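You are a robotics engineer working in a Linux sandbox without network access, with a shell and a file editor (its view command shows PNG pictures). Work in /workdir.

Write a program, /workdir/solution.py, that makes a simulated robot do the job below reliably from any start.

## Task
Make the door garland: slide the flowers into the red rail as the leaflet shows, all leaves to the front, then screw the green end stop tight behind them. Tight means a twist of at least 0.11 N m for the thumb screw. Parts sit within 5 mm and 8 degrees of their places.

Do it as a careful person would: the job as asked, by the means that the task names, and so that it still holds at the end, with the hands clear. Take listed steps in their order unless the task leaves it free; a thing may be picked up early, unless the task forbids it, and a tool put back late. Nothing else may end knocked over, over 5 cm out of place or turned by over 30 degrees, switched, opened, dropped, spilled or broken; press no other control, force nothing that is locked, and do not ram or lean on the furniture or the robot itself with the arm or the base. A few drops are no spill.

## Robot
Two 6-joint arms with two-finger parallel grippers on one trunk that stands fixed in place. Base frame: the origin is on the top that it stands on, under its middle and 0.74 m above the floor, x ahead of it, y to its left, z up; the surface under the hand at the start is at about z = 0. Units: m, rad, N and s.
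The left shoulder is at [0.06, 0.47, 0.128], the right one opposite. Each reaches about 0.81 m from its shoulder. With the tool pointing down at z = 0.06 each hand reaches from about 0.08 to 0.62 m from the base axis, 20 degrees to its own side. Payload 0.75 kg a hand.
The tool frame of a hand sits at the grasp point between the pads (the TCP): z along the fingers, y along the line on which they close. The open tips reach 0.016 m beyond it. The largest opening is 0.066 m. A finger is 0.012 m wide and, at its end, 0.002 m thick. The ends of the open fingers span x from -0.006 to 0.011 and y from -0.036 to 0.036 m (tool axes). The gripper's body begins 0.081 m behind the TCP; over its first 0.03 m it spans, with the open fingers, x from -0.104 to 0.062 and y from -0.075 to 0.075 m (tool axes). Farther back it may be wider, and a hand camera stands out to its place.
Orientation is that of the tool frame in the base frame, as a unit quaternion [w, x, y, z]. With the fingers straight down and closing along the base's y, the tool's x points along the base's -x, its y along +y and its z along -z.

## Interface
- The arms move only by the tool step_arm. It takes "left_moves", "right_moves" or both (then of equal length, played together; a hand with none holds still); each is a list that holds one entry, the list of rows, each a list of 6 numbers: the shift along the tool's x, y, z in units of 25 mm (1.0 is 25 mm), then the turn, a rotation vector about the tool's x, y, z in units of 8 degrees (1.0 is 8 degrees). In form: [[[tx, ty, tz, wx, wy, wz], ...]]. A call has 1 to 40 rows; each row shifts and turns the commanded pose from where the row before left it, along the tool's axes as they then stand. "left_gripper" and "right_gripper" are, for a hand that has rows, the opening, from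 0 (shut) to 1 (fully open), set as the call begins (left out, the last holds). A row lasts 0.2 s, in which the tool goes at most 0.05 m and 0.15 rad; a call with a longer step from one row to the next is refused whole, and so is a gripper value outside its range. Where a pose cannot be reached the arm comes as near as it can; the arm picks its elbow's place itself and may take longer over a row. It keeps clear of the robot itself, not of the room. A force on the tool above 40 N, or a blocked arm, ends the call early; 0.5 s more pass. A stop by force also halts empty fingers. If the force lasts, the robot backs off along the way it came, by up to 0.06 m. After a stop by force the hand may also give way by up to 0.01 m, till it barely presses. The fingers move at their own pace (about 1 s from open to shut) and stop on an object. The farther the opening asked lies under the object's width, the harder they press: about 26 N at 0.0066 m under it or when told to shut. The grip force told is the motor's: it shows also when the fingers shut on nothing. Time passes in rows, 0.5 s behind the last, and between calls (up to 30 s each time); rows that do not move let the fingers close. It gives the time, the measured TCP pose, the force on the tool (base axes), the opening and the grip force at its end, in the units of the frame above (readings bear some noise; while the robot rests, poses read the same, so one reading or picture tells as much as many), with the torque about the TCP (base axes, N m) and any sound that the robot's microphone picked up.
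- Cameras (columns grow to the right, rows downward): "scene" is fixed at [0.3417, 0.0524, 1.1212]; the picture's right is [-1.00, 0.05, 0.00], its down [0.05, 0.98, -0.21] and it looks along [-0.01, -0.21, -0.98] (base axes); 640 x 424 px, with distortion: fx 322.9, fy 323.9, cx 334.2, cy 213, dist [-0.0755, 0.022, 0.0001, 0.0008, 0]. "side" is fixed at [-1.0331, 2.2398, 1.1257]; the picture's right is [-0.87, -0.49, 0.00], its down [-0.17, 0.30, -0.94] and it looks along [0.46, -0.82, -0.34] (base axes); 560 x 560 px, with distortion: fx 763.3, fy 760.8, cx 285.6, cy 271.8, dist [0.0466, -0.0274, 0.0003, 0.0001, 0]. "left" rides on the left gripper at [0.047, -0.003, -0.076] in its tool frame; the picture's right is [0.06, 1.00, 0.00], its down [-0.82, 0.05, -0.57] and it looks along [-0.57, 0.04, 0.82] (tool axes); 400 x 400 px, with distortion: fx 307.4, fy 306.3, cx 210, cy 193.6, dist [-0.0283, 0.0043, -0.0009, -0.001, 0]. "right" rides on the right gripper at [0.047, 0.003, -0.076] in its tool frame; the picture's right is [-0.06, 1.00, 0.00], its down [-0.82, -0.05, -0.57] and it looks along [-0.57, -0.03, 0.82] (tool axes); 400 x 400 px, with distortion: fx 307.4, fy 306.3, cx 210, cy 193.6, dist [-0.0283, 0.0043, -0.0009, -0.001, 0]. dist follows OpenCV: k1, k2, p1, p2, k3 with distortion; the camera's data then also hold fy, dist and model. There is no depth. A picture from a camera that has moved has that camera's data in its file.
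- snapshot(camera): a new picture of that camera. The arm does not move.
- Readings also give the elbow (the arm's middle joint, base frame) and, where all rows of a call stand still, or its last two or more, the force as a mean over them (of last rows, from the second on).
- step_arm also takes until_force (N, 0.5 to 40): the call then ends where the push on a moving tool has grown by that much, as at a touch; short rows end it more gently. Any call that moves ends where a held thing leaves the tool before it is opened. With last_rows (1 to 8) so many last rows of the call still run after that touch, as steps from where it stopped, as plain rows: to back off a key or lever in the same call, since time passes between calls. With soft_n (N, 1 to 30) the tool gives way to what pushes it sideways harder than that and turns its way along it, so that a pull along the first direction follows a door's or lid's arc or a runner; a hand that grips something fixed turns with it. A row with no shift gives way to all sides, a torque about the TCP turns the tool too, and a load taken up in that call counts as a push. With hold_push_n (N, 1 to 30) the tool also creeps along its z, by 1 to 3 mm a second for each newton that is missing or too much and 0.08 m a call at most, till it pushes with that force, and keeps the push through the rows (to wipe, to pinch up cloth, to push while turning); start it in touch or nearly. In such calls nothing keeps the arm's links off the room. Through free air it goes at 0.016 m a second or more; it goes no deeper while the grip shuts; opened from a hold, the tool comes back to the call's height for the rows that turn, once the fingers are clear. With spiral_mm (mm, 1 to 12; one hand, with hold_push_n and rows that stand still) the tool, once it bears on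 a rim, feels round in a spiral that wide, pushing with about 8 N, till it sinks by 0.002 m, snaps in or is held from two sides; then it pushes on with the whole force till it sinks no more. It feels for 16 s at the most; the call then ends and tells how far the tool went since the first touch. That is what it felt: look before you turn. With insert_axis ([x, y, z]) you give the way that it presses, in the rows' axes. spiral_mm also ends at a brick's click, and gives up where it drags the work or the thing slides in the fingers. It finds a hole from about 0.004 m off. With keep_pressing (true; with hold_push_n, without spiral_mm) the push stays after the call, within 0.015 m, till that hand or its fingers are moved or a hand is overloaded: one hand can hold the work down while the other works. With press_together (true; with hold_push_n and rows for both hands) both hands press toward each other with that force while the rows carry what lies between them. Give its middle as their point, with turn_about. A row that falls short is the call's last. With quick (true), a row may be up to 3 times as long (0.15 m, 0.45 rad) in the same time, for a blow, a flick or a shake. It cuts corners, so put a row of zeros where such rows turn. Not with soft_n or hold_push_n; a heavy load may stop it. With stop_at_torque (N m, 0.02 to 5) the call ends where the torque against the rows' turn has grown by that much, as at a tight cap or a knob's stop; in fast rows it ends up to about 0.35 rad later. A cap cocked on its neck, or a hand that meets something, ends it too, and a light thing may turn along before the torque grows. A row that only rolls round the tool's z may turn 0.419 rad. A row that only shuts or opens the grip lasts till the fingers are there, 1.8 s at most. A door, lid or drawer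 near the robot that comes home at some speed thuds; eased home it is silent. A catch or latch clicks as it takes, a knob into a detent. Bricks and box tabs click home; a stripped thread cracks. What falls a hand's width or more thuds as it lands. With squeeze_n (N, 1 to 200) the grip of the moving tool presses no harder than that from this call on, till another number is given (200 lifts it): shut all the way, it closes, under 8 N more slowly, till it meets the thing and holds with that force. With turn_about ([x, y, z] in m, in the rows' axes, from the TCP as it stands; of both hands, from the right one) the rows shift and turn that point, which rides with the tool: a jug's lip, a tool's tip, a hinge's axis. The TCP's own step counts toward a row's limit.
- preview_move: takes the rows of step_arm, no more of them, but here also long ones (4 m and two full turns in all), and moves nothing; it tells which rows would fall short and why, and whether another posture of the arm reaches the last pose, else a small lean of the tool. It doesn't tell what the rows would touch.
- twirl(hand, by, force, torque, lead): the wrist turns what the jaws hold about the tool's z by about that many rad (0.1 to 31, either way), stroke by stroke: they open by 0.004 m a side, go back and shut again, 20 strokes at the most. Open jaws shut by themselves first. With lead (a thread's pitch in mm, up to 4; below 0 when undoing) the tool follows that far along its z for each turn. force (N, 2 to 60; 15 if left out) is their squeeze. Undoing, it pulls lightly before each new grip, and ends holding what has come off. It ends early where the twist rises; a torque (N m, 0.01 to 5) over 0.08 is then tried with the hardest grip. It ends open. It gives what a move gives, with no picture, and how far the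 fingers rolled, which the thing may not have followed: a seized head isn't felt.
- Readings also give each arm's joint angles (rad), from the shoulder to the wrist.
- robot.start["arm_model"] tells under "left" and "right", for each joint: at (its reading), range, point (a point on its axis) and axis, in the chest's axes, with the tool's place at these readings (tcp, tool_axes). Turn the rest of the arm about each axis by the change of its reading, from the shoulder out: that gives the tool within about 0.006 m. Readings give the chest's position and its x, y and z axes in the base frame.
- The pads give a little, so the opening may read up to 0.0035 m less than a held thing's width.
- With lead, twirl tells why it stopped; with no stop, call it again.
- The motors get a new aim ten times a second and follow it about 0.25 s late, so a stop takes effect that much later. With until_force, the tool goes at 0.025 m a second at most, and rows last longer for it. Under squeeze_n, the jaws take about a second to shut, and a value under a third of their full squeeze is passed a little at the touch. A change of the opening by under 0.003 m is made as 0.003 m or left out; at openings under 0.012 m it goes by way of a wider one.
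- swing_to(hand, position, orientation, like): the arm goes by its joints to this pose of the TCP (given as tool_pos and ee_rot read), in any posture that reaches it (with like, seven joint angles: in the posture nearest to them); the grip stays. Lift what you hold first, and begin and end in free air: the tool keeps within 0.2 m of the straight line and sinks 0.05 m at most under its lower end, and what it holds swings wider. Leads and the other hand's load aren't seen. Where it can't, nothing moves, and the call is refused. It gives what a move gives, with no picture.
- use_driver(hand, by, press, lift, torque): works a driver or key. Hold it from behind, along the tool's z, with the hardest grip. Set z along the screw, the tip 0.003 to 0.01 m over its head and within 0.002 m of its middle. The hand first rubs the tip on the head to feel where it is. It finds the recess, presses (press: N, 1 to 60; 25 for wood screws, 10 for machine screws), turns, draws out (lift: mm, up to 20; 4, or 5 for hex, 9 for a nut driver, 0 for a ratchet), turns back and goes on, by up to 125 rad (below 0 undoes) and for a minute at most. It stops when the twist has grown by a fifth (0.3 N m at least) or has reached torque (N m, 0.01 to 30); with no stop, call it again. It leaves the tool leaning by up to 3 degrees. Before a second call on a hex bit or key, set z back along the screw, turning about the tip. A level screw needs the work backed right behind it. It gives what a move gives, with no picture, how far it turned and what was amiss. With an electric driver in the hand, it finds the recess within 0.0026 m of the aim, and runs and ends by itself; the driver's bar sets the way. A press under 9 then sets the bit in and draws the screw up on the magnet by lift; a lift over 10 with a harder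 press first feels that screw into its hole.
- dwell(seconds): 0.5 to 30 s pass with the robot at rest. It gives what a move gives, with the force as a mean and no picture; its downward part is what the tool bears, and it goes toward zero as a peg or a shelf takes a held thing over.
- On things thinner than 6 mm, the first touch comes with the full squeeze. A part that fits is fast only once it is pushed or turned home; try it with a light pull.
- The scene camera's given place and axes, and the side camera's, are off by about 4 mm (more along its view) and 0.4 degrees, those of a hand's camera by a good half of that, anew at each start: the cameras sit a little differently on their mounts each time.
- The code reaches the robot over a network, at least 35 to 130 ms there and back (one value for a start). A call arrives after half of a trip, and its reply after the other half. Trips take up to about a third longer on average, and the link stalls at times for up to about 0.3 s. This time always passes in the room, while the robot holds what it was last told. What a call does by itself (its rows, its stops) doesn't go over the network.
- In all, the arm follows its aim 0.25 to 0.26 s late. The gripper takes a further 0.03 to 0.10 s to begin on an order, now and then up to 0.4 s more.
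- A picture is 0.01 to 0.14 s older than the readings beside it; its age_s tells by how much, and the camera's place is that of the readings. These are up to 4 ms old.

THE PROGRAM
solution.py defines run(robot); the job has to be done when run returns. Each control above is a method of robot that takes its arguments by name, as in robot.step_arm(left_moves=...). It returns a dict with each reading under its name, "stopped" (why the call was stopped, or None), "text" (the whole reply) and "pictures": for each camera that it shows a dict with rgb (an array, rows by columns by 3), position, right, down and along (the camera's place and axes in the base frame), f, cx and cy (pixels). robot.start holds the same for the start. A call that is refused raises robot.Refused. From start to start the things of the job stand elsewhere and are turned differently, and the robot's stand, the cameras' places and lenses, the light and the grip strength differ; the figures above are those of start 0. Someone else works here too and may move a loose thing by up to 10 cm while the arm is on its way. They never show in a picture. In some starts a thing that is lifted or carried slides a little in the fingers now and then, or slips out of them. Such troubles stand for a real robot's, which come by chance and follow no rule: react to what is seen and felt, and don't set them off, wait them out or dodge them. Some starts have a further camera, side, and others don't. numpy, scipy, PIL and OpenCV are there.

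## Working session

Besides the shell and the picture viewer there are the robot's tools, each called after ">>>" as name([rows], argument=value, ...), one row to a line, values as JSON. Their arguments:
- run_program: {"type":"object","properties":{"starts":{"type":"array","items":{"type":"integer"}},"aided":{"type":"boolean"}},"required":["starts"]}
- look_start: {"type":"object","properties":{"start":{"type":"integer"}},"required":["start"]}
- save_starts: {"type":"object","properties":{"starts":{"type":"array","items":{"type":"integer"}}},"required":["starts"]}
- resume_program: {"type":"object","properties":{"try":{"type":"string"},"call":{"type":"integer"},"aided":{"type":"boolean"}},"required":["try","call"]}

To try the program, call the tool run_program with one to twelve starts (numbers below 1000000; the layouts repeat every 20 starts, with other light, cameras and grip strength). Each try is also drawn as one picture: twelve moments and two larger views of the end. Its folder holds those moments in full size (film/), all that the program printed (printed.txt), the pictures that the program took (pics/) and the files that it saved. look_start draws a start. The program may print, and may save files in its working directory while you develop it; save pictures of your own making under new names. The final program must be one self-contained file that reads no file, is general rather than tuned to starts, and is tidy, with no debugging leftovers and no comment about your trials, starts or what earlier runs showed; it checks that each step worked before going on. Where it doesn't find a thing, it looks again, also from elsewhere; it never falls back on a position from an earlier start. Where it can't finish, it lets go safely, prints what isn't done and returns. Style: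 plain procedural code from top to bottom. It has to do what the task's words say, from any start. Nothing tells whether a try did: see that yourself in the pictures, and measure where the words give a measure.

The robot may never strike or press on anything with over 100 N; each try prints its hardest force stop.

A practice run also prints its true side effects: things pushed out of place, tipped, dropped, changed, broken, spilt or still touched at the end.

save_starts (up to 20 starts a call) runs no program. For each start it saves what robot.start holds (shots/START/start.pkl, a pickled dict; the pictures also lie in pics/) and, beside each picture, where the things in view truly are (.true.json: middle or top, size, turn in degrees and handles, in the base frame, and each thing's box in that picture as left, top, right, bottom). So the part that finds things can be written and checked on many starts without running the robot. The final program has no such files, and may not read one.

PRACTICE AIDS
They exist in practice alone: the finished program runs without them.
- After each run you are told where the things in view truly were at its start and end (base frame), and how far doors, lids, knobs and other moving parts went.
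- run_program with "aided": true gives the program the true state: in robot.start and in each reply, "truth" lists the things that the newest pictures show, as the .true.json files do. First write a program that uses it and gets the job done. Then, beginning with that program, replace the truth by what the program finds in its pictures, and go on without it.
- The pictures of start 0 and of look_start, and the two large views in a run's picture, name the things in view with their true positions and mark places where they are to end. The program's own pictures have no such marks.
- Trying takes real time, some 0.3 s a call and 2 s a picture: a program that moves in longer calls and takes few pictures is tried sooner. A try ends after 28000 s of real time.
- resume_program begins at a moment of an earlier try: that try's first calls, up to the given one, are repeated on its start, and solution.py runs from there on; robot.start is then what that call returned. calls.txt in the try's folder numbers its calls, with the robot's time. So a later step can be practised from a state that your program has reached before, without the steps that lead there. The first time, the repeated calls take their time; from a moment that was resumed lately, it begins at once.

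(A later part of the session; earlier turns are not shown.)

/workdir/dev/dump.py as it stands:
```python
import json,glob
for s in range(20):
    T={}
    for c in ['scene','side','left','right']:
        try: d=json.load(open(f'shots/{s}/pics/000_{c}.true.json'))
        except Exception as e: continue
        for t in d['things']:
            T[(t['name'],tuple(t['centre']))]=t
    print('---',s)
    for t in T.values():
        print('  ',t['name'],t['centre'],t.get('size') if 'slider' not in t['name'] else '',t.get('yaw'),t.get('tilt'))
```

View /workdir/v/sc0.png

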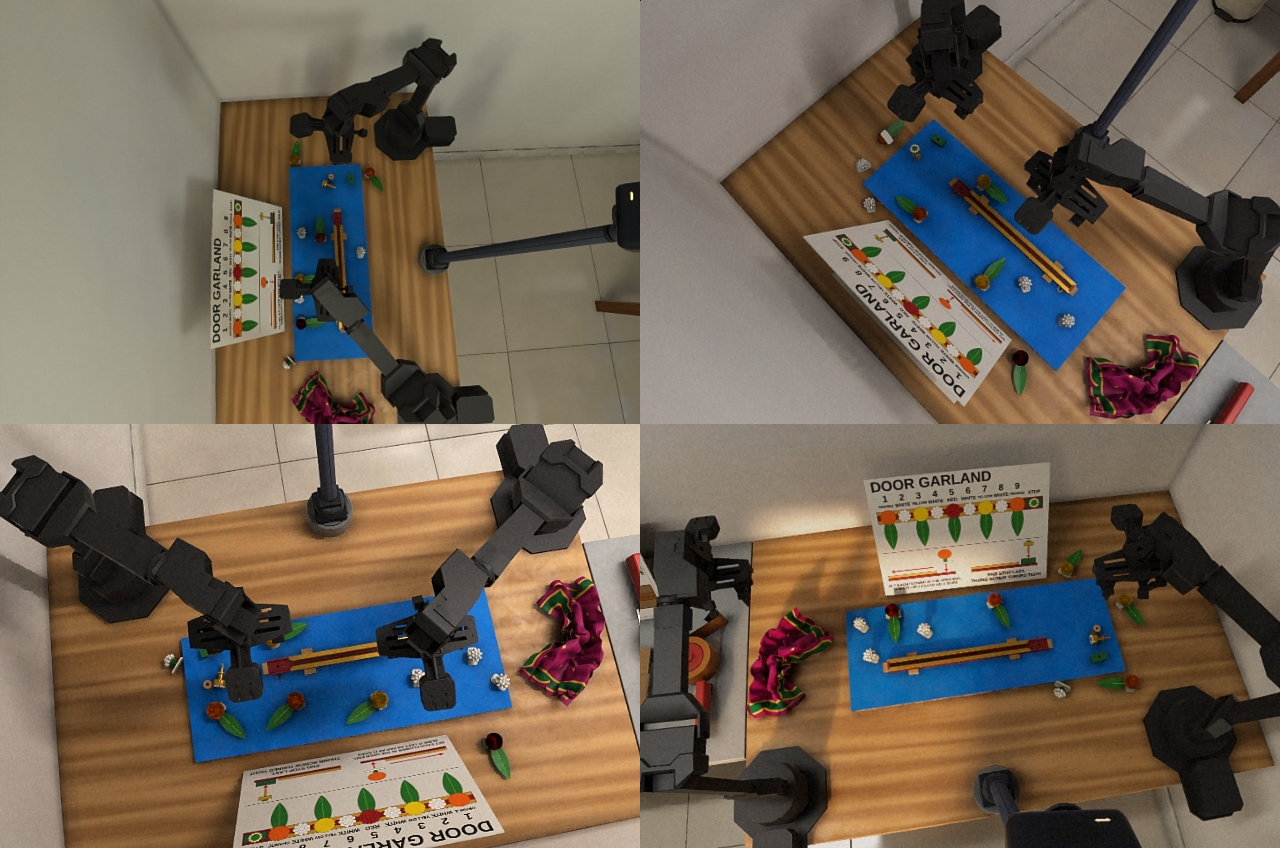

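View /workdir/v/sc1.png

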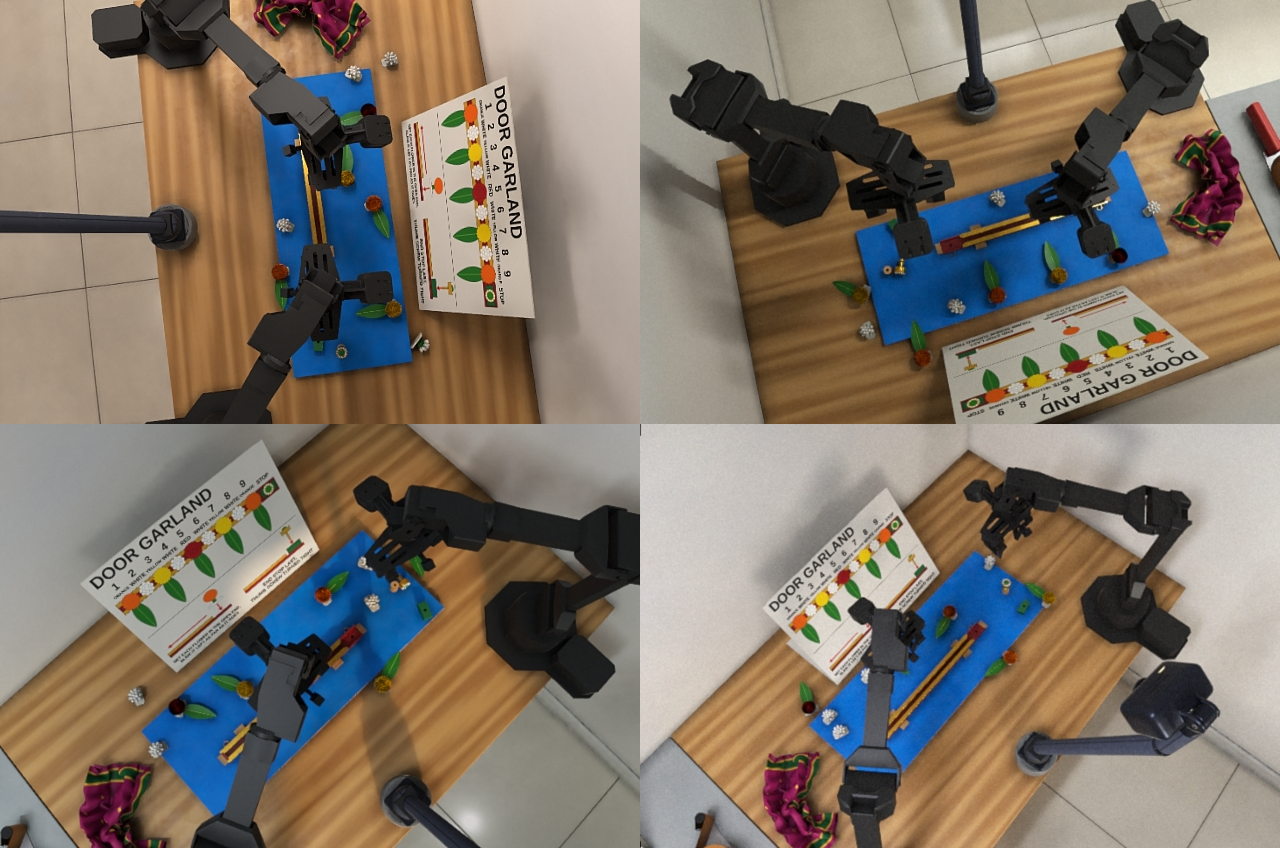

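```bash
cd /workdir; python3 - <<'E'
import cv2,numpy as np,pickle
ims=[]
for s in range(8,20):
    d=pickle.load(open(f'/workdir/shots/{s}/start.pkl','rb'))
    im=d['pictures']['scene']['rgb'][:,:,::-1]
    ims.append(im)
cv2.imwrite(f'/workdir/v/sc.png',np.vstack([np.hstack(ims[3*i:3*i+3]) for i in range(4)]))
E
```

```text
(no output)
```

View /workdir/v/sc.png

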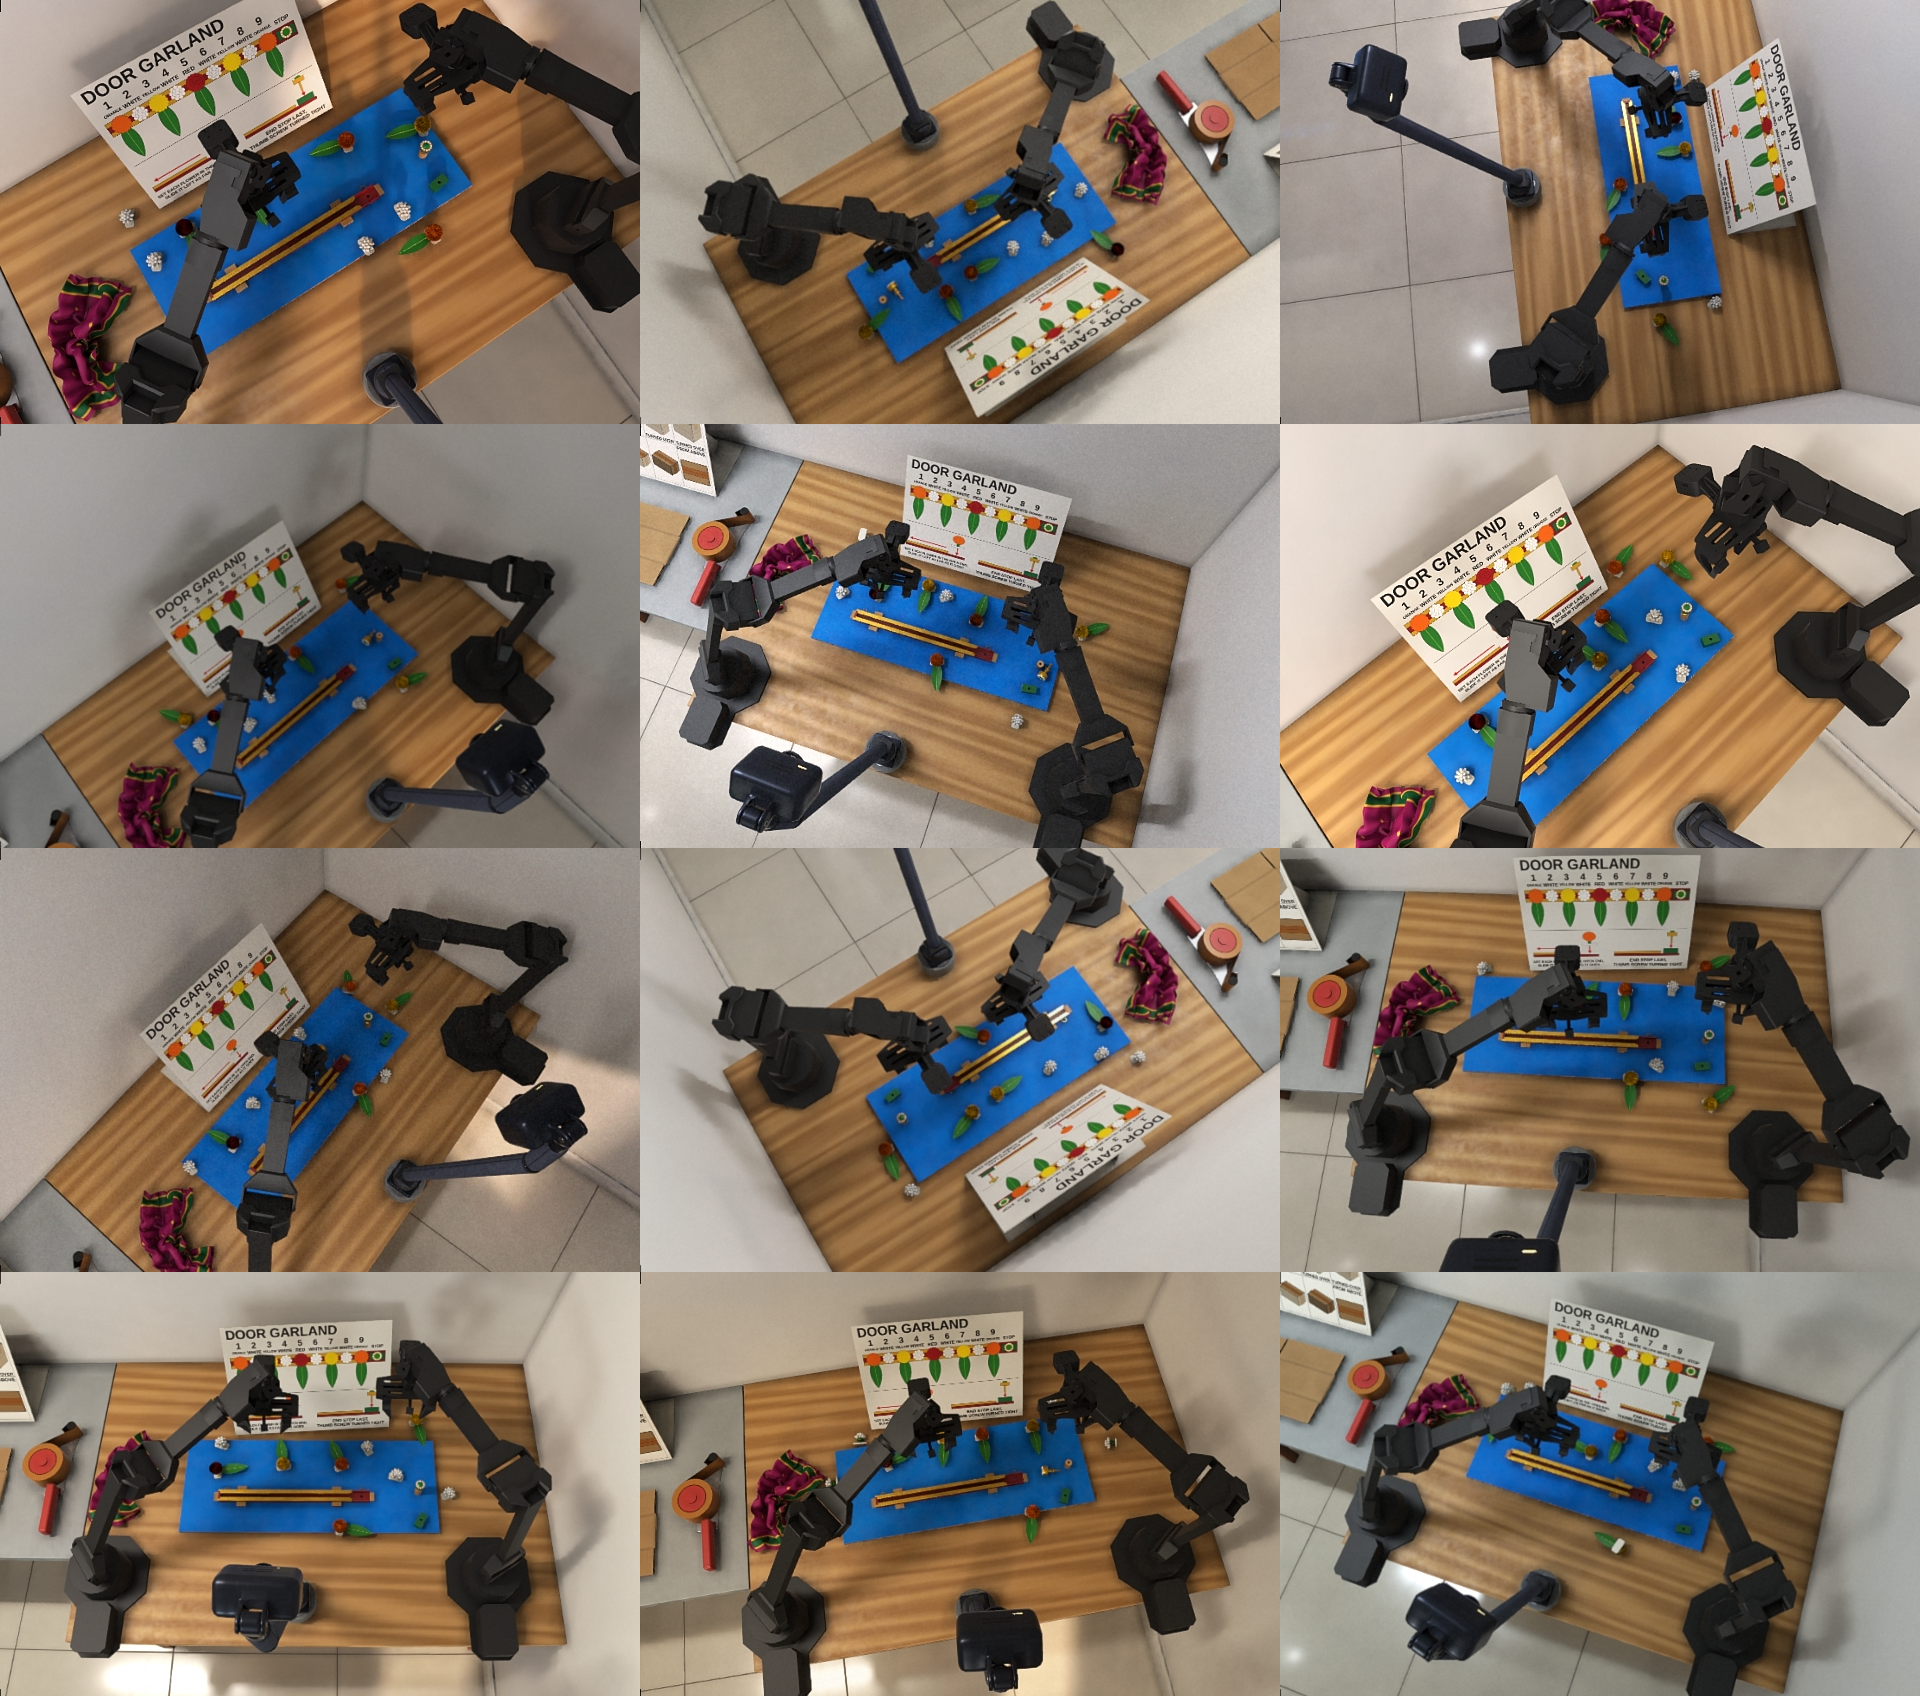

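```bash
cd /workdir
cat > solution.py <<'E'
import numpy as np, time
from scipy.spatial.transform import Rotation as Rot
def q2R(q): return Rot.from_quat([q[1],q[2],q[3],q[0]]).as_matrix()
def down(yaw, pitch=0):
    return Rot.from_euler('z',yaw,degrees=True).as_matrix()@Rot.from_euler('y',pitch,degrees=True).as_matrix()@np.diag([-1.,1,-1])
def run(robot):
    st={'r':robot.start}
    def pose(h): return np.array(st['r'][h+'_tool_pos']), q2R(st['r'][h+'_ee_rot'])
    def go(h,p,R,**kw):
        p0,R0=pose(h); p=np.array(p,float)
        rv=Rot.from_matrix(R0.T@R).as_rotvec()
        n=int(max(np.linalg.norm(p-p0)/0.03,np.linalg.norm(rv)/0.12))+1
        rows=[];Rc=R0
        for i in range(n):
            rows.append(list(Rc.T@(p-p0)/n/0.025)+list(np.degrees(rv/n)/8))
            Rc=Rc@Rot.from_rotvec(rv/n).as_matrix()
        t=time.time()
        r=robot.step_arm(**{h+'_moves':[rows]},**kw); st['r']=r
        p1,R1=pose(h)
        print(h,'to',p,'err mm',np.round((p1-p)*1000,1),'deg',np.round(np.degrees(Rot.from_matrix(R1@R.T).as_rotvec()),1),r['stopped'],list(r['pictures']),r['time_s'],round(time.time()-t,2))
        return r
    print([a for a in dir(robot) if not a.startswith('_')])
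    r=go('left',[0.3,0.3,0.25],down(0))
    print(r['text']); print(r.keys())
    for i in range(3):
        r=robot.step_arm(left_moves=[[[0]*6]]); st['r']=r; print(r['left_tool_pos'],r['left_ee_rot'],r['time_s'])
    go('right',[0.3,-0.2,0.15],down(0))
    r=robot.snapshot(camera='right'); print(r['text'],r.keys()); print(r.get('truth'))
    go('right',[0.325,-0.16,0.06],down(0))
    r=robot.snapshot(camera='right')
    go('right',[0.325,-0.16,0.05],down(90))
    r=robot.snapshot(camera='right')
    go('right',[0.39,-0.105,0.07],down(90))
    r=robot.snapshot(camera='right')
    go('right',[0.39,-0.105,0.07],down(0,-25))
    r=robot.snapshot(camera='right')
    go('right',[0.45,-0.117,0.07],down(0,-25))
    r=robot.snapshot(camera='right')
    go('right',[0.34,-0.29,0.07],down(0))
    r=robot.snapshot(camera='right')
    go('right',[0.265,-0.298,0.05],down(0))
    r=robot.snapshot(camera='right')
    go('right',[0.265,-0.298,0.05],down(0),right_gripper=0)
    robot.dwell(seconds=1)
    r=robot.snapshot(camera='right')
    go('left',[0.45,0.0,0.22],down(0,-30))
    r=robot.snapshot(camera='left')
E
```

```text
(no output)
```

>>> run_program(starts=[0], aided=true)

```text
start 0: the program ran to its end; ended at 28 s after 25 calls; force stops 0; side effects: none; picture: runs/002_start0/film.png
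truly, at the start (base frame, m): marigold slider middle [0.176, -0.293, 0.017], turned -148.0 degrees; jasmine slider middle [0.506, 0.307, 0.014], turned 132.0 degrees; marigold slider middle [0.422, 0.042, 0.029], turned -90.0 degrees; jasmine slider middle [0.443, -0.117, 0.028], turned -91.0 degrees; rose slider middle [0.422, 0.182, 0.029], turned -90.0 degrees; jasmine slider middle [0.247, -0.039, 0.028], turned -91.0 degrees; marigold slider middle [0.457, -0.415, 0.017], turned -7.0 degrees; jasmine slider middle [0.462, 0.1, 0.028], turned -55.0 degrees; marigold slider middle [0.38, -0.126, 0.029], turned -1.0 degrees; end stop middle [0.263, -0.298, 0.02], turned -82.0 degrees; thumb screw middle [0.34, -0.278, 0.025], turned 151.0 degrees; garland rail middle [0.324, 0.012, 0.019], turned -90.0 degrees; door garland board middle [0.353, -0.028, 0.017], turned -90.0 degrees; door garland leaflet middle [0.609, -0.003, 0.133], turned -90.0 degrees; silk kerchief middle [0.362, 0.459, 0.026], its own corners [[0.254, 0.44, 0.064], [0.275, 0.555, 0.0], [0.502, 0.421, 0.001], [0.413, 0.335, 0.036]], 27% lying open
truly, at the end (base frame, m): marigold slider middle [0.176, -0.293, 0.017], turned -148.0 degrees; jasmine slider middle [0.506, 0.307, 0.014], turned 132.0 degrees; marigold slider middle [0.422, 0.042, 0.029], turned -90.0 degrees; jasmine slider middle [0.443, -0.117, 0.028], turned -91.0 degrees; rose slider middle [0.422, 0.182, 0.029], turned -90.0 degrees; jasmine slider middle [0.247, -0.039, 0.028], turned -91.0 degrees; marigold slider middle [0.457, -0.415, 0.017], turned -7.0 degrees; jasmine slider middle [0.462, 0.1, 0.028], turned -55.0 degrees; marigold slider middle [0.409, -0.034, 0.029], turned -17.0 degrees; end stop middle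 [0.263, -0.298, 0.02], turned -82.0 degrees; thumb screw middle [0.341, -0.276, 0.025], turned 66.0 degrees; door garland leaflet middle [0.609, -0.003, 0.133], turned -90.0 degrees; door garland board middle [0.353, -0.028, 0.017], turned -90.0 degrees; garland rail middle [0.324, 0.012, 0.019], turned -90.0 degrees
2, 0.044]}, {'name': 'marigold slider', 'centre': [0.457, -0.415, 0.017], 'size': [0.038, 0.099, 0.034], 'yaw': -7.0, 'tilt': 0, 'foot_top_z': [0.0, 0.034]}, {'name': 'jasmine slider', 'centre': [0.462, 0.1, 0.028], 'size': [0.038, 0.029, 0.032], 'yaw': -55.0, 'tilt': 0, 'foot_top_z': [0.012, 0.044]}, {'name': 'marigold slider', 'centre': [0.38, -0.126, 0.029], 'size': [0.038, 0.099, 0.034], 'yaw': -1.0, 'tilt': 0, 'foot_top_z': [0.012, 0.046]}, {'name': 'end stop', 'centre': [0.263, -0.298, 0.02], 'size': [0.038, 0.02, 0.015], 'yaw': -82.0, 'tilt': 0, 'foot_top_z': [0.012, 0.027]}, {'name': 'thumb screw', 'centre': [0.34, -0.278, 0.025], 'size': [0.025, 0.025, 0.049], 'yaw': 151.0, 'tilt': 90, 'foot_top_z': [0.012, 0.037]}, {'name': 'door garland board', 'centre': [0.353, -0.028, 0.017], 'size': [0.66, 0.26, 0.034], 'yaw': -90.0, 'tilt': 0, 'foot_top_z': [0.0, 0.034]}, {'name': 'garland rail', 'centre': [0.324, 0.012, 0.019], 'size': [0.39, 0.043, 0.013], 'yaw': -90.0, 'tilt': 0, 'foot_top_z': [0.012, 0.025]}, {'name': 'silk kerchief', 'centre': [0.362, 0.459, 0.026], 'corners': [[0.234, 0.454, 0.023], [0.415, 0.334, 0.009], [0.502, 0.421, 0.001], [0.275, 0.555, 0.0]], 'top_z': 0.065, 'own_corners': [[0.254, 0.44, 0.064], [0.275, 0.555, 0.0], [0.502, 0.421, 0.001], [0.413, 0.335, 0.036]], 'lies_open': 0.27}, {'name': 'door garland leaflet', 'centre': [0.609, -0.003, 0.133], 'size': [0.42, 0.193, 0.265], 'yaw': -90.0, 'tilt': 0, 'foot_top_z': [0.0, 0.265]},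 {'name': 'red tape gun', 'centre': [0.361, 0.663, 0.029], 'size': [0.307, 0.125, 0.058], 'yaw': 2.0, 'tilt': 0, 'foot_top_z': [0.0, 0.058], 'handles': [[0.268, 0.643, 0.029]]}]
right to [ 0.325 -0.16   0.06 ] err mm [-3.4 -5.5 -5.5] deg [-0.8  0.5  0.1] None [] 8.4 1.31
right to [ 0.325 -0.16   0.05 ] err mm [0.2 1.5 0.7] deg [ 0.2 -0.  -0.2] None [] 11.9 2.08
right to [ 0.39  -0.105  0.07 ] err mm [-0.3  1.  -1.6] deg [ 0.3 -0.2  0.2] None [] 13.2 0.86
right to [ 0.39  -0.105  0.07 ] err mm [ 2.2  1.9 -8.6] deg [-0.9  0.8  0.3] None [] 16.6 2.02
right to [ 0.45  -0.117  0.07 ] err mm [-3.3 -0.4  9.6] deg [ 0.3 -0.4  0.2] None [] 17.9 0.68
right to [ 0.34 -0.29  0.07] err mm [ 4.4  1.9 -6.3] deg [ 0.1  0.2 -0.2] None [] 20.0 1.28
right to [ 0.265 -0.298  0.05 ] err mm [ 1.1 -1.9  1.9] deg [-0.1  0.5  0. ] None [] 21.2 0.76
right to [ 0.265 -0.298  0.05 ] err mm [-2.3  0.3  0.3] deg [-0.1 -0.3 -0.3] None [] 22.6 0.73
left to [0.45 0.   0.22] err mm [-5.1 11.1  4.2] deg [ 0.5  0.6 -0.2] None [] 27.4 1.93
```

```bash
cd /workdir; ls runs/002_start0 runs/002_start0/*/; cut -c1-400 runs/002_start0/printed.txt | head -50; cat runs/002_start0/calls.txt | cut -c1-200 | head -8; cat > dev/mont.py <<'E'
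import sys,cv2,numpy as np
# usage: mont.py out cols scale files...
out,cols,sc=sys.argv[1],int(sys.argv[2]),float(sys.argv[3])
ims=[]
for f in sys.argv[4:]:
    im=cv2.imread(f); im=cv2.resize(im,None,fx=sc,fy=sc,interpolation=cv2.INTER_CUBIC if sc>1 else cv2.INTER_AREA)
    cv2.putText(im,f.split('/')[-1][:-4],(3,14),0,0.5,(0,255,255),1); ims.append(im)
H=max(i.shape[0] for i in ims);W=max(i.shape[1] for i in ims)
rows=(len(ims)+cols-1)//cols
M=np.zeros((rows*H,cols*W,3),np.uint8)
for k,i in enumerate(ims): M[k//cols*H:k//cols*H+i.shape[0],k%cols*W:k%cols*W+i.shape[1]]=i
cv2.imwrite(out,M)
E
python3 dev/mont.py v/m.png 4 1.2 $(ls runs/002_start0/pics/*.png | grep -v 000_)
```

```text
runs/002_start0:
calls.txt
film
film.png
pics
printed.txt
solution.py

runs/002_start0/film/:
00_0s.png
01_0s.png
02_7s.png
03_7s.png
04_12s.png
05_12s.png
06_18s.png
07_18s.png
08_24s.png
09_24s.png
10_28s.png
11_28s.png

runs/002_start0/pics/:
000_left.json
000_left.png
000_right.json
000_right.png
000_scene.json
000_scene.png
000_side.json
000_side.png
007_right.json
007_right.png
009_right.json
009_right.png
011_right.json
011_right.png
014_right.json
014_right.png
016_right.json
016_right.png
019_right.json
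019_right.png
021_right.json
021_right.png
023_right.json
023_right.png
027_right.json
027_right.png
029_left.json
029_left.png
['Refused', 'start']
left to [0.3  0.3  0.25] err mm [ 1.4 -2.8 -1.6] deg [-0.2  0.5  0. ] None [] 2.4 1.34
time_s: 2.4
left_tool_pos: [0.3014, 0.2972, 0.2484]
left_ee_rot: [-0.004, 0.0, 1.0, -0.002]
left_contact_force: [10.7, -7.8, 4.4]
left_wrist_torque: [-0.13, -0.35, 0.02]
left_gripper_width: 0.0659
left_finger_force: 0.0
left_joint angles: [0.618, -0.201, 0.0, 1.724, 0.007, 1.625, 0.618]
left_elbow: [0.0591, 0.471, 0.4339]
right_tool_pos: [0.3065, -0.2854, 0.345]
right_ee_rot: [-0.004, -0.001, 1.0, -0.004]
right_contact_force: [-5.7, -4.1, -9.3]
right_wrist_torque: [0.14, -0.34, -0.02]
right_gripper_width: 0.0659
right_finger_force: 0.1
right_joint angles: [0.644, -0.091, 0.0, 1.278, -0.002, 1.967, 0.642]
right_elbow: [0.086, -0.4509, 0.4321]
left joints allow a turn about the tool's z of: [3.665, -2.443]
chest position: [-0.0001, -0.0, 0.1278]
chest axes: [[1.0, 0.0, 0.0], [0.0, 1.0, 0.0], [0.0, 0.0, 1.0]]
dict_keys(['stopped', 'text', 'time_s', 'left_tool_pos', 'left_ee_rot', 'left_contact_force', 'left_wrist_torque', 'left_gripper_width', 'left_finger_force', 'left_joint angles', 'left_elbow', 'right_tool_pos', 'right_ee_rot', 'right_contact_force', 'right_wrist_torque', 'right_gripper_width', 'right_finger_force', 'right_joint angles', 'right_elbow', "left joints allow a turn about the tool's z o
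[0.3006, 0.298, 0.2481] [-0.005, 0.0, 1.0, -0.001] 3.2
[0.3006, 0.298, 0.2481] [-0.005, 0.0, 1.0, -0.001] 4.0
[0.3006, 0.298, 0.2481] [-0.005, 0.0, 1.0, -0.001] 4.7
right to [ 0.3  -0.2   0.15] err mm [1.  1.1 5.8] deg [ 0.5 -0.6 -0.3] None [] 6.9 1.32
taken dict_keys(['stopped', 'text', 'taken', 'truth', 'pictures'])
[{'name': 'marigold slider', 'centre': [0.176, -0.293, 0.017], 'size': [0.038, 0.099, 0.034], 'yaw': -148.0, 'tilt': 0, 'foot_top_z': [0.0, 0.034]}, {'name': 'jasmine slider', 'centre': [0.506, 0.307, 0.014], 'size': [0.038, 0.029, 0.032], 'yaw': 132.0, 'tilt': 75, 'foot_top_z': [-0.004, 0.032]}, {'name': 'marigold slider', 'centre': [0.422, 0.042, 0.029], 'size': [0.038, 0.099, 0.034], 'yaw': -90
right to [ 0.325 -0.16   0.06 ] err mm [-3.4 -5.5 -5.5] deg [-0.8  0.5  0.1] None [] 8.4 1.31
right to [ 0.325 -0.16   0.05 ] err mm [0.2 1.5 0.7] deg [ 0.2 -0.  -0.2] None [] 11.9 2.08
right to [ 0.39  -0.105  0.07 ] err mm [-0.3  1.  -1.6] deg [ 0.3 -0.2  0.2] None [] 13.2 0.86
right to [ 0.39  -0.105  0.07 ] err mm [ 2.2  1.9 -8.6] deg [-0.9  0.8  0.3] None [] 16.6 2.02
right to [ 0.45  -0.117  0.07 ] err mm [-3.3 -0.4  9.6] deg [ 0.3 -0.4  0.2] None [] 17.9 0.68
right to [ 0.34 -0.29  0.07] err mm [ 4.4  1.9 -6.3] deg [ 0.1  0.2 -0.2] None [] 20.0 1.28
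right to [ 0.265 -0.298  0.05 ] err mm [ 1.1 -1.9  1.9] deg [-0.1  0.5  0. ] None [] 21.2 0.76
right to [ 0.265 -0.298  0.05 ] err mm [-2.3  0.3  0.3] deg [-0.1 -0.3 -0.3] None [] 22.6 0.73
left to [0.45 0.   0.22] err mm [-5.1 11.1  4.2] deg [ 0.5  0.6 -0.2] None [] 27.4 1.93
1 2.4 s step_arm
2 3.2 s step_arm
3 4.0 s step_arm
4 4.7 s step_arm
5 6.9 s step_arm
6 7.0 s snapshot
7 8.4 s step_arm
8 8.5 s snapshot
```

View /workdir/v/m.png

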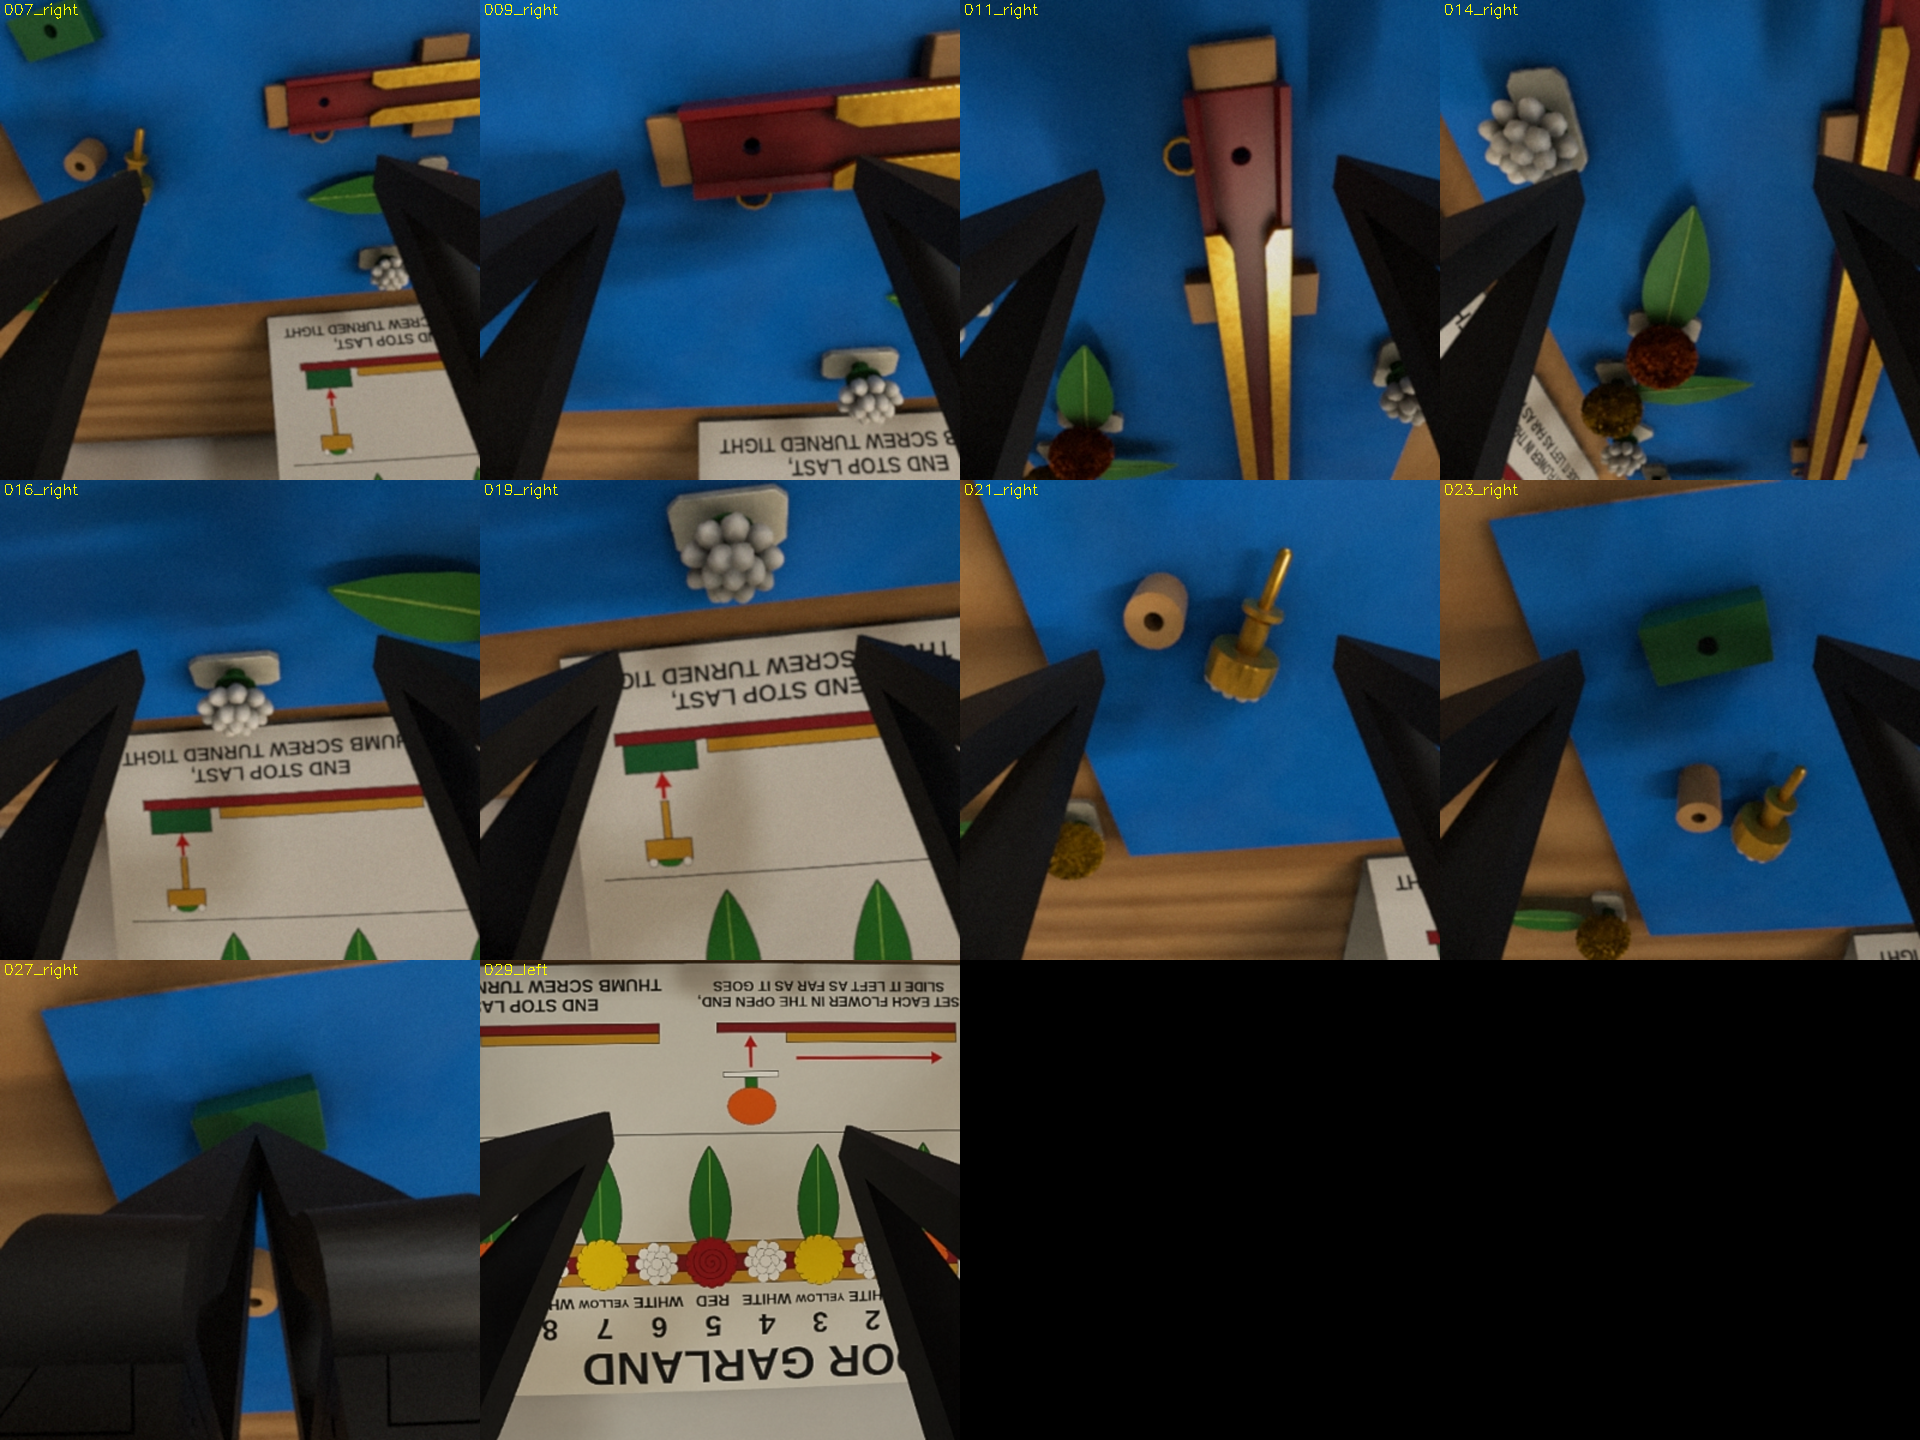

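View /workdir/runs/002_start0/film.png

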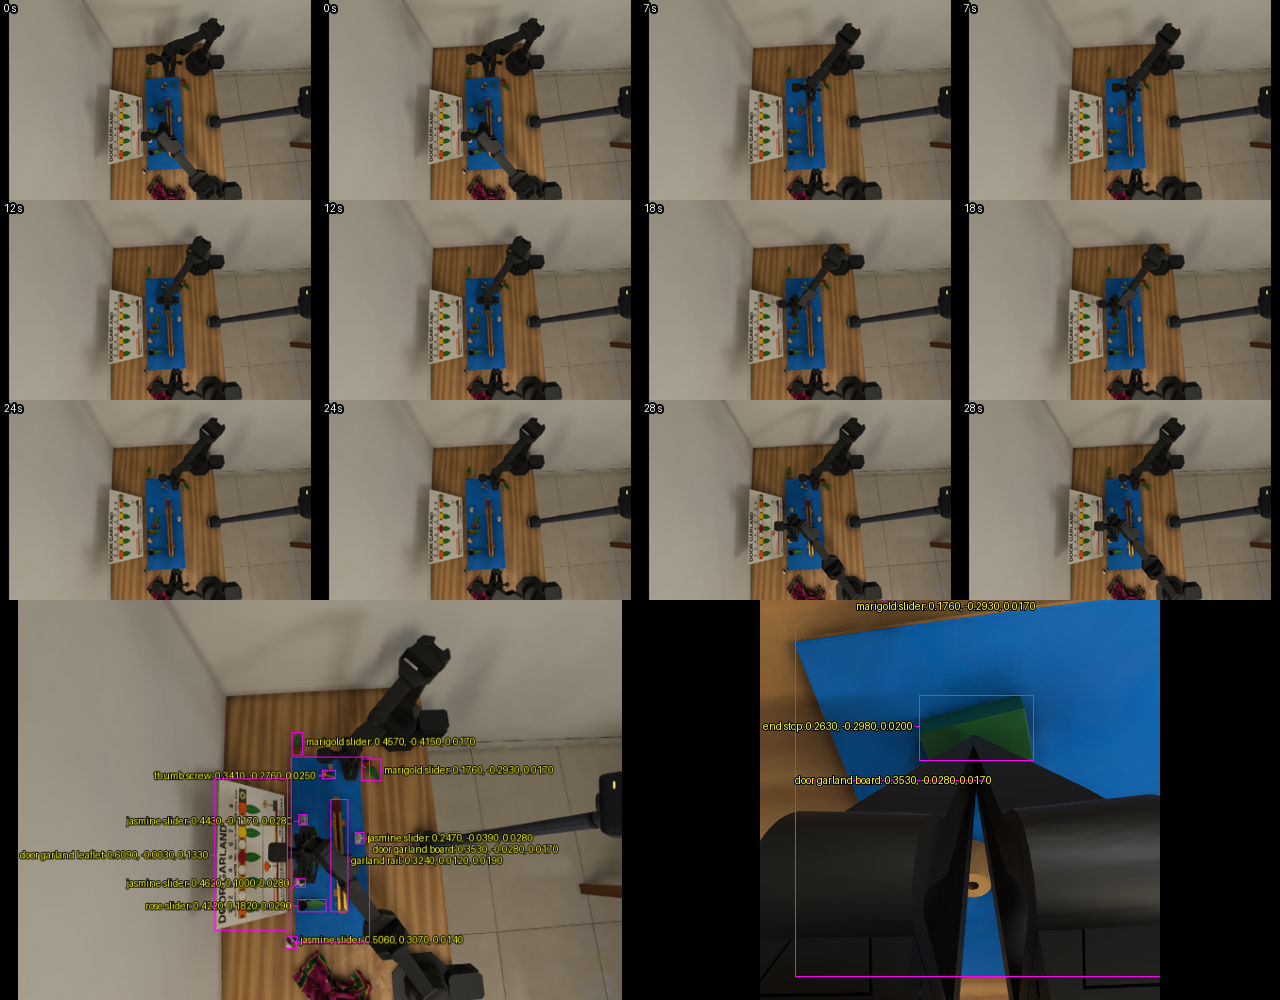

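```bash
cd /workdir; cat > solution.py <<'E'
import numpy as np, time, pickle
from scipy.spatial.transform import Rotation as Rot
def q2R(q): return Rot.from_quat([q[1],q[2],q[3],q[0]]).as_matrix()
def down(yaw, pitch=0):
    return Rot.from_euler('z',yaw,degrees=True).as_matrix()@Rot.from_euler('y',pitch,degrees=True).as_matrix()@np.diag([-1.,1,-1])
def run(robot):
    st={'r':robot.start}; log=[]
    cmd={h:(np.array(robot.start[h+'_tool_pos']), q2R(robot.start[h+'_ee_rot'])) for h in ('left','right')}
    def pose(h): return np.array(st['r'][h+'_tool_pos']), q2R(st['r'][h+'_ee_rot'])
    def go(h,p,R,tag='',wait=1,**kw):
        p0,R0=cmd[h]; p=np.array(p,float)
        rv=Rot.from_matrix(R0.T@R).as_rotvec()
        n=int(max(np.linalg.norm(p-p0)/0.035,np.linalg.norm(rv)/0.14))+1
        rows=[];Rc=R0
        for i in range(n):
            rows.append(list(Rc.T@(p-p0)/n/0.025)+list(np.degrees(rv/n)/8))
            Rc=Rc@Rot.from_rotvec(rv/n).as_matrix()
        rows+=[[0]*6]*wait
        r=robot.step_arm(**{h+'_moves':[rows]},**kw); st['r']=r; cmd[h]=(p,R)
        p1,R1=pose(h)
        log.append(dict(h=h,tag=tag,p=p,R=R,r=r))
        if r['stopped']: print(tag,r['stopped'])
        return r
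    def snap(c):
        s=robot.snapshot(camera=c); log.append(dict(snap=c,pic=s['pictures'][c],r=st['r'],truth=s.get('truth')))
    go('left',[0.25,0.4,0.25],down(0))
    P=np.array([0.324,-0.16,0.09]); R=down(90)
    go('right',P,R)
    for ax in range(3):
        for k in list(range(0,10,2))+list(range(10,-10,-2))+list(range(-10,1,2)):
            d=np.zeros(3); d[ax]=k*0.001
            go('right',P+d,R,tag=f'ax{ax} {k}')
    for ax in range(3):
        for k in [1,2,1,0,-1,-2,-1,0]:
            d=np.zeros(3); d[ax]=k
            go('right',P,Rot.from_rotvec(d,degrees=True).as_matrix()@R,tag=f'rot{ax} {k}')
    for p,yaw,pit in [([0.324,-0.16,0.05],90,0),([0.324,-0.16,0.05],90,25),([0.324,-0.17,0.05],90,-25),([0.324,-0.16,0.05],0,25),([0.324,-0.16,0.05],0,-25),([0.324,-0.16,0.05],45,0),([0.324,-0.16,0.05],135,0),([0.324,-0.16,0.05],180,0),([0.324,-0.15,0.16],90,10),([0.324,-0.15,0.16],0,10),([0.3,-0.15,0.3],0,25),([0.3,-0.25,0.3],70,10)]:
        go('right',p,down(yaw,pit),tag='view',wait=2); snap('right')
    snap('scene')
    pickle.dump(log,open('log.pkl','wb'))
E
```

```text
(no output)
```

>>> run_program(starts=[2,13], aided=true)

```text
start 2: the program ran to its end; ended at 120 s after 114 calls; force stops 0; side effects: none; picture: runs/003_start2/film.png
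truly, at the start (base frame, m): marigold slider middle [0.414, -0.278, 0.029], turned 129.0 degrees; jasmine slider middle [0.428, 0.286, 0.028], turned 37.0 degrees; marigold slider middle [0.436, 0.002, 0.029], turned 25.0 degrees; jasmine slider middle [0.271, -0.382, 0.014], turned 139.0 degrees; rose slider middle [0.575, 0.252, 0.017], turned 104.0 degrees; jasmine slider middle [0.39, 0.118, 0.028], turned 173.0 degrees; marigold slider middle [0.252, -0.133, 0.029], turned -165.0 degrees; jasmine slider middle [0.365, 0.242, 0.028], turned -9.0 degrees; marigold slider middle [0.414, -0.163, 0.029], turned 35.0 degrees; end stop middle [0.263, -0.298, 0.02], turned -82.0 degrees; thumb screw middle [0.318, -0.28, 0.025], turned 164.0 degrees; garland rail middle [0.324, 0.012, 0.019], turned -90.0 degrees; door garland board middle [0.353, -0.028, 0.017], turned -90.0 degrees; door garland leaflet middle [0.611, -0.053, 0.133], turned -90.0 degrees; silk kerchief middle [0.362, 0.459, 0.026], its own corners [[0.254, 0.44, 0.064], [0.275, 0.555, 0.0], [0.502, 0.421, 0.001], [0.413, 0.335, 0.036]], 27% lying open
truly, at the end (base frame, m): marigold slider middle [0.414, -0.278, 0.029], turned 129.0 degrees; jasmine slider middle [0.428, 0.286, 0.028], turned 37.0 degrees; marigold slider middle [0.436, 0.002, 0.029], turned 25.0 degrees; jasmine slider middle [0.271, -0.382, 0.014], turned 139.0 degrees; rose slider middle [0.575, 0.252, 0.017], turned 104.0 degrees; jasmine slider middle [0.39, 0.118, 0.028], turned 173.0 degrees; marigold slider middle [0.252, -0.133, 0.029], turned -165.0 degrees; jasmine slider middle [0.365, 0.242, 0.028], turned -9.0 degrees; marigold slider middle [0.436, -0.067, 0.029], turned 41.0 degrees; end stop middle [0.263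, -0.298, 0.02], turned -82.0 degrees; thumb screw middle [0.318, -0.281, 0.024], turned -107.0 degrees; silk kerchief middle [0.362, 0.459, 0.026], its own corners [[0.254, 0.44, 0.064], [0.275, 0.555, 0.0], [0.502, 0.421, 0.001], [0.413, 0.335, 0.036]], 27% lying open; door garland board middle [0.353, -0.028, 0.017], turned -90.0 degrees; red tape gun middle [0.361, 0.663, 0.029], turned 2.0 degrees; garland rail middle [0.325, 0.012, 0.024], turned -91.0 degrees; door garland leaflet middle [0.611, -0.053, 0.133], turned -90.0 degrees

start 13: the program ran to its end; ended at 123 s after 114 calls; force stops 0; side effects: none; picture: runs/003_start13/film.png
truly, at the start (base frame, m): marigold slider middle [0.422, -0.168, 0.029], turned -90.0 degrees; jasmine slider middle [0.391, 0.27, 0.028], turned -164.0 degrees; marigold slider middle [0.415, -0.086, 0.029], turned 104.0 degrees; jasmine slider middle [0.376, -0.255, 0.028], turned -146.0 degrees; rose slider middle [0.422, 0.182, 0.029], turned -90.0 degrees; jasmine slider middle [0.243, -0.205, 0.028], turned 131.0 degrees; marigold slider middle [0.434, -0.392, 0.017], turned -88.0 degrees; jasmine slider middle [0.458, 0.035, 0.028], turned 73.0 degrees; marigold slider middle [0.541, -0.311, 0.017], turned 16.0 degrees; end stop middle [0.252, -0.306, 0.02], turned -115.0 degrees; thumb screw middle [0.333, -0.308, 0.04], turned 90.0 degrees; garland rail middle [0.324, 0.012, 0.019], turned -90.0 degrees; door garland board middle [0.353, -0.028, 0.017], turned -90.0 degrees; door garland leaflet middle [0.613, -0.029, 0.133], turned -92.0 degrees
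truly, at the end (base frame, m): marigold slider middle [0.422, -0.168, 0.029], turned -90.0 degrees; jasmine slider middle [0.391, 0.27, 0.028], turned -164.0 degrees; marigold slider middle [0.415, -0.086, 0.029], turned 104.0 degrees; jasmine slider middle [0.376, -0.255, 0.028], turned -146.0 degrees; rose slider middle [0.422, 0.182, 0.029], turned -90.0 degrees; jasmine slider middle [0.243, -0.205, 0.028], turned 131.0 degrees; marigold slider middle [0.434, -0.392, 0.017], turned -88.0 degrees; jasmine slider middle [0.458, 0.035, 0.028], turned 73.0 degrees; marigold slider middle [0.541, -0.311, 0.017], turned 16.0 degrees; end stop middle [0.252, -0.306, 0.02], turned -115.0 degrees; thumb screw middle [0.333, -0.308, 0.04], turned 90.0 degrees; silk kerchief middle [0.363, 0.459, 0.026], its own corners [[0.255, 0.44, 0.064], [0.275, 0.555, 0.0], [0.503, 0.421, 0.001], [0.413, 0.335, 0.036]], 27% lying open; door garland board middle [0.353, -0.028, 0.017], turned -90.0 degrees; red tape gun middle [0.362, 0.663, 0.029], turned 2.0 degrees; garland rail middle [0.324, 0.012, 0.023], turned -90.0 degrees; door garland leaflet middle [0.613, -0.029, 0.133], turned -92.0 degrees
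```

```bash
cd /workdir; ls runs/*/
```

```text
runs/002_start0/:
calls.txt
film
film.png
pics
printed.txt
solution.py

runs/003_start13/:
calls.txt
film
film.png
log.pkl
pics
printed.txt
solution.py

runs/003_start2/:
calls.txt
film
film.png
log.pkl
pics
printed.txt
solution.py
```

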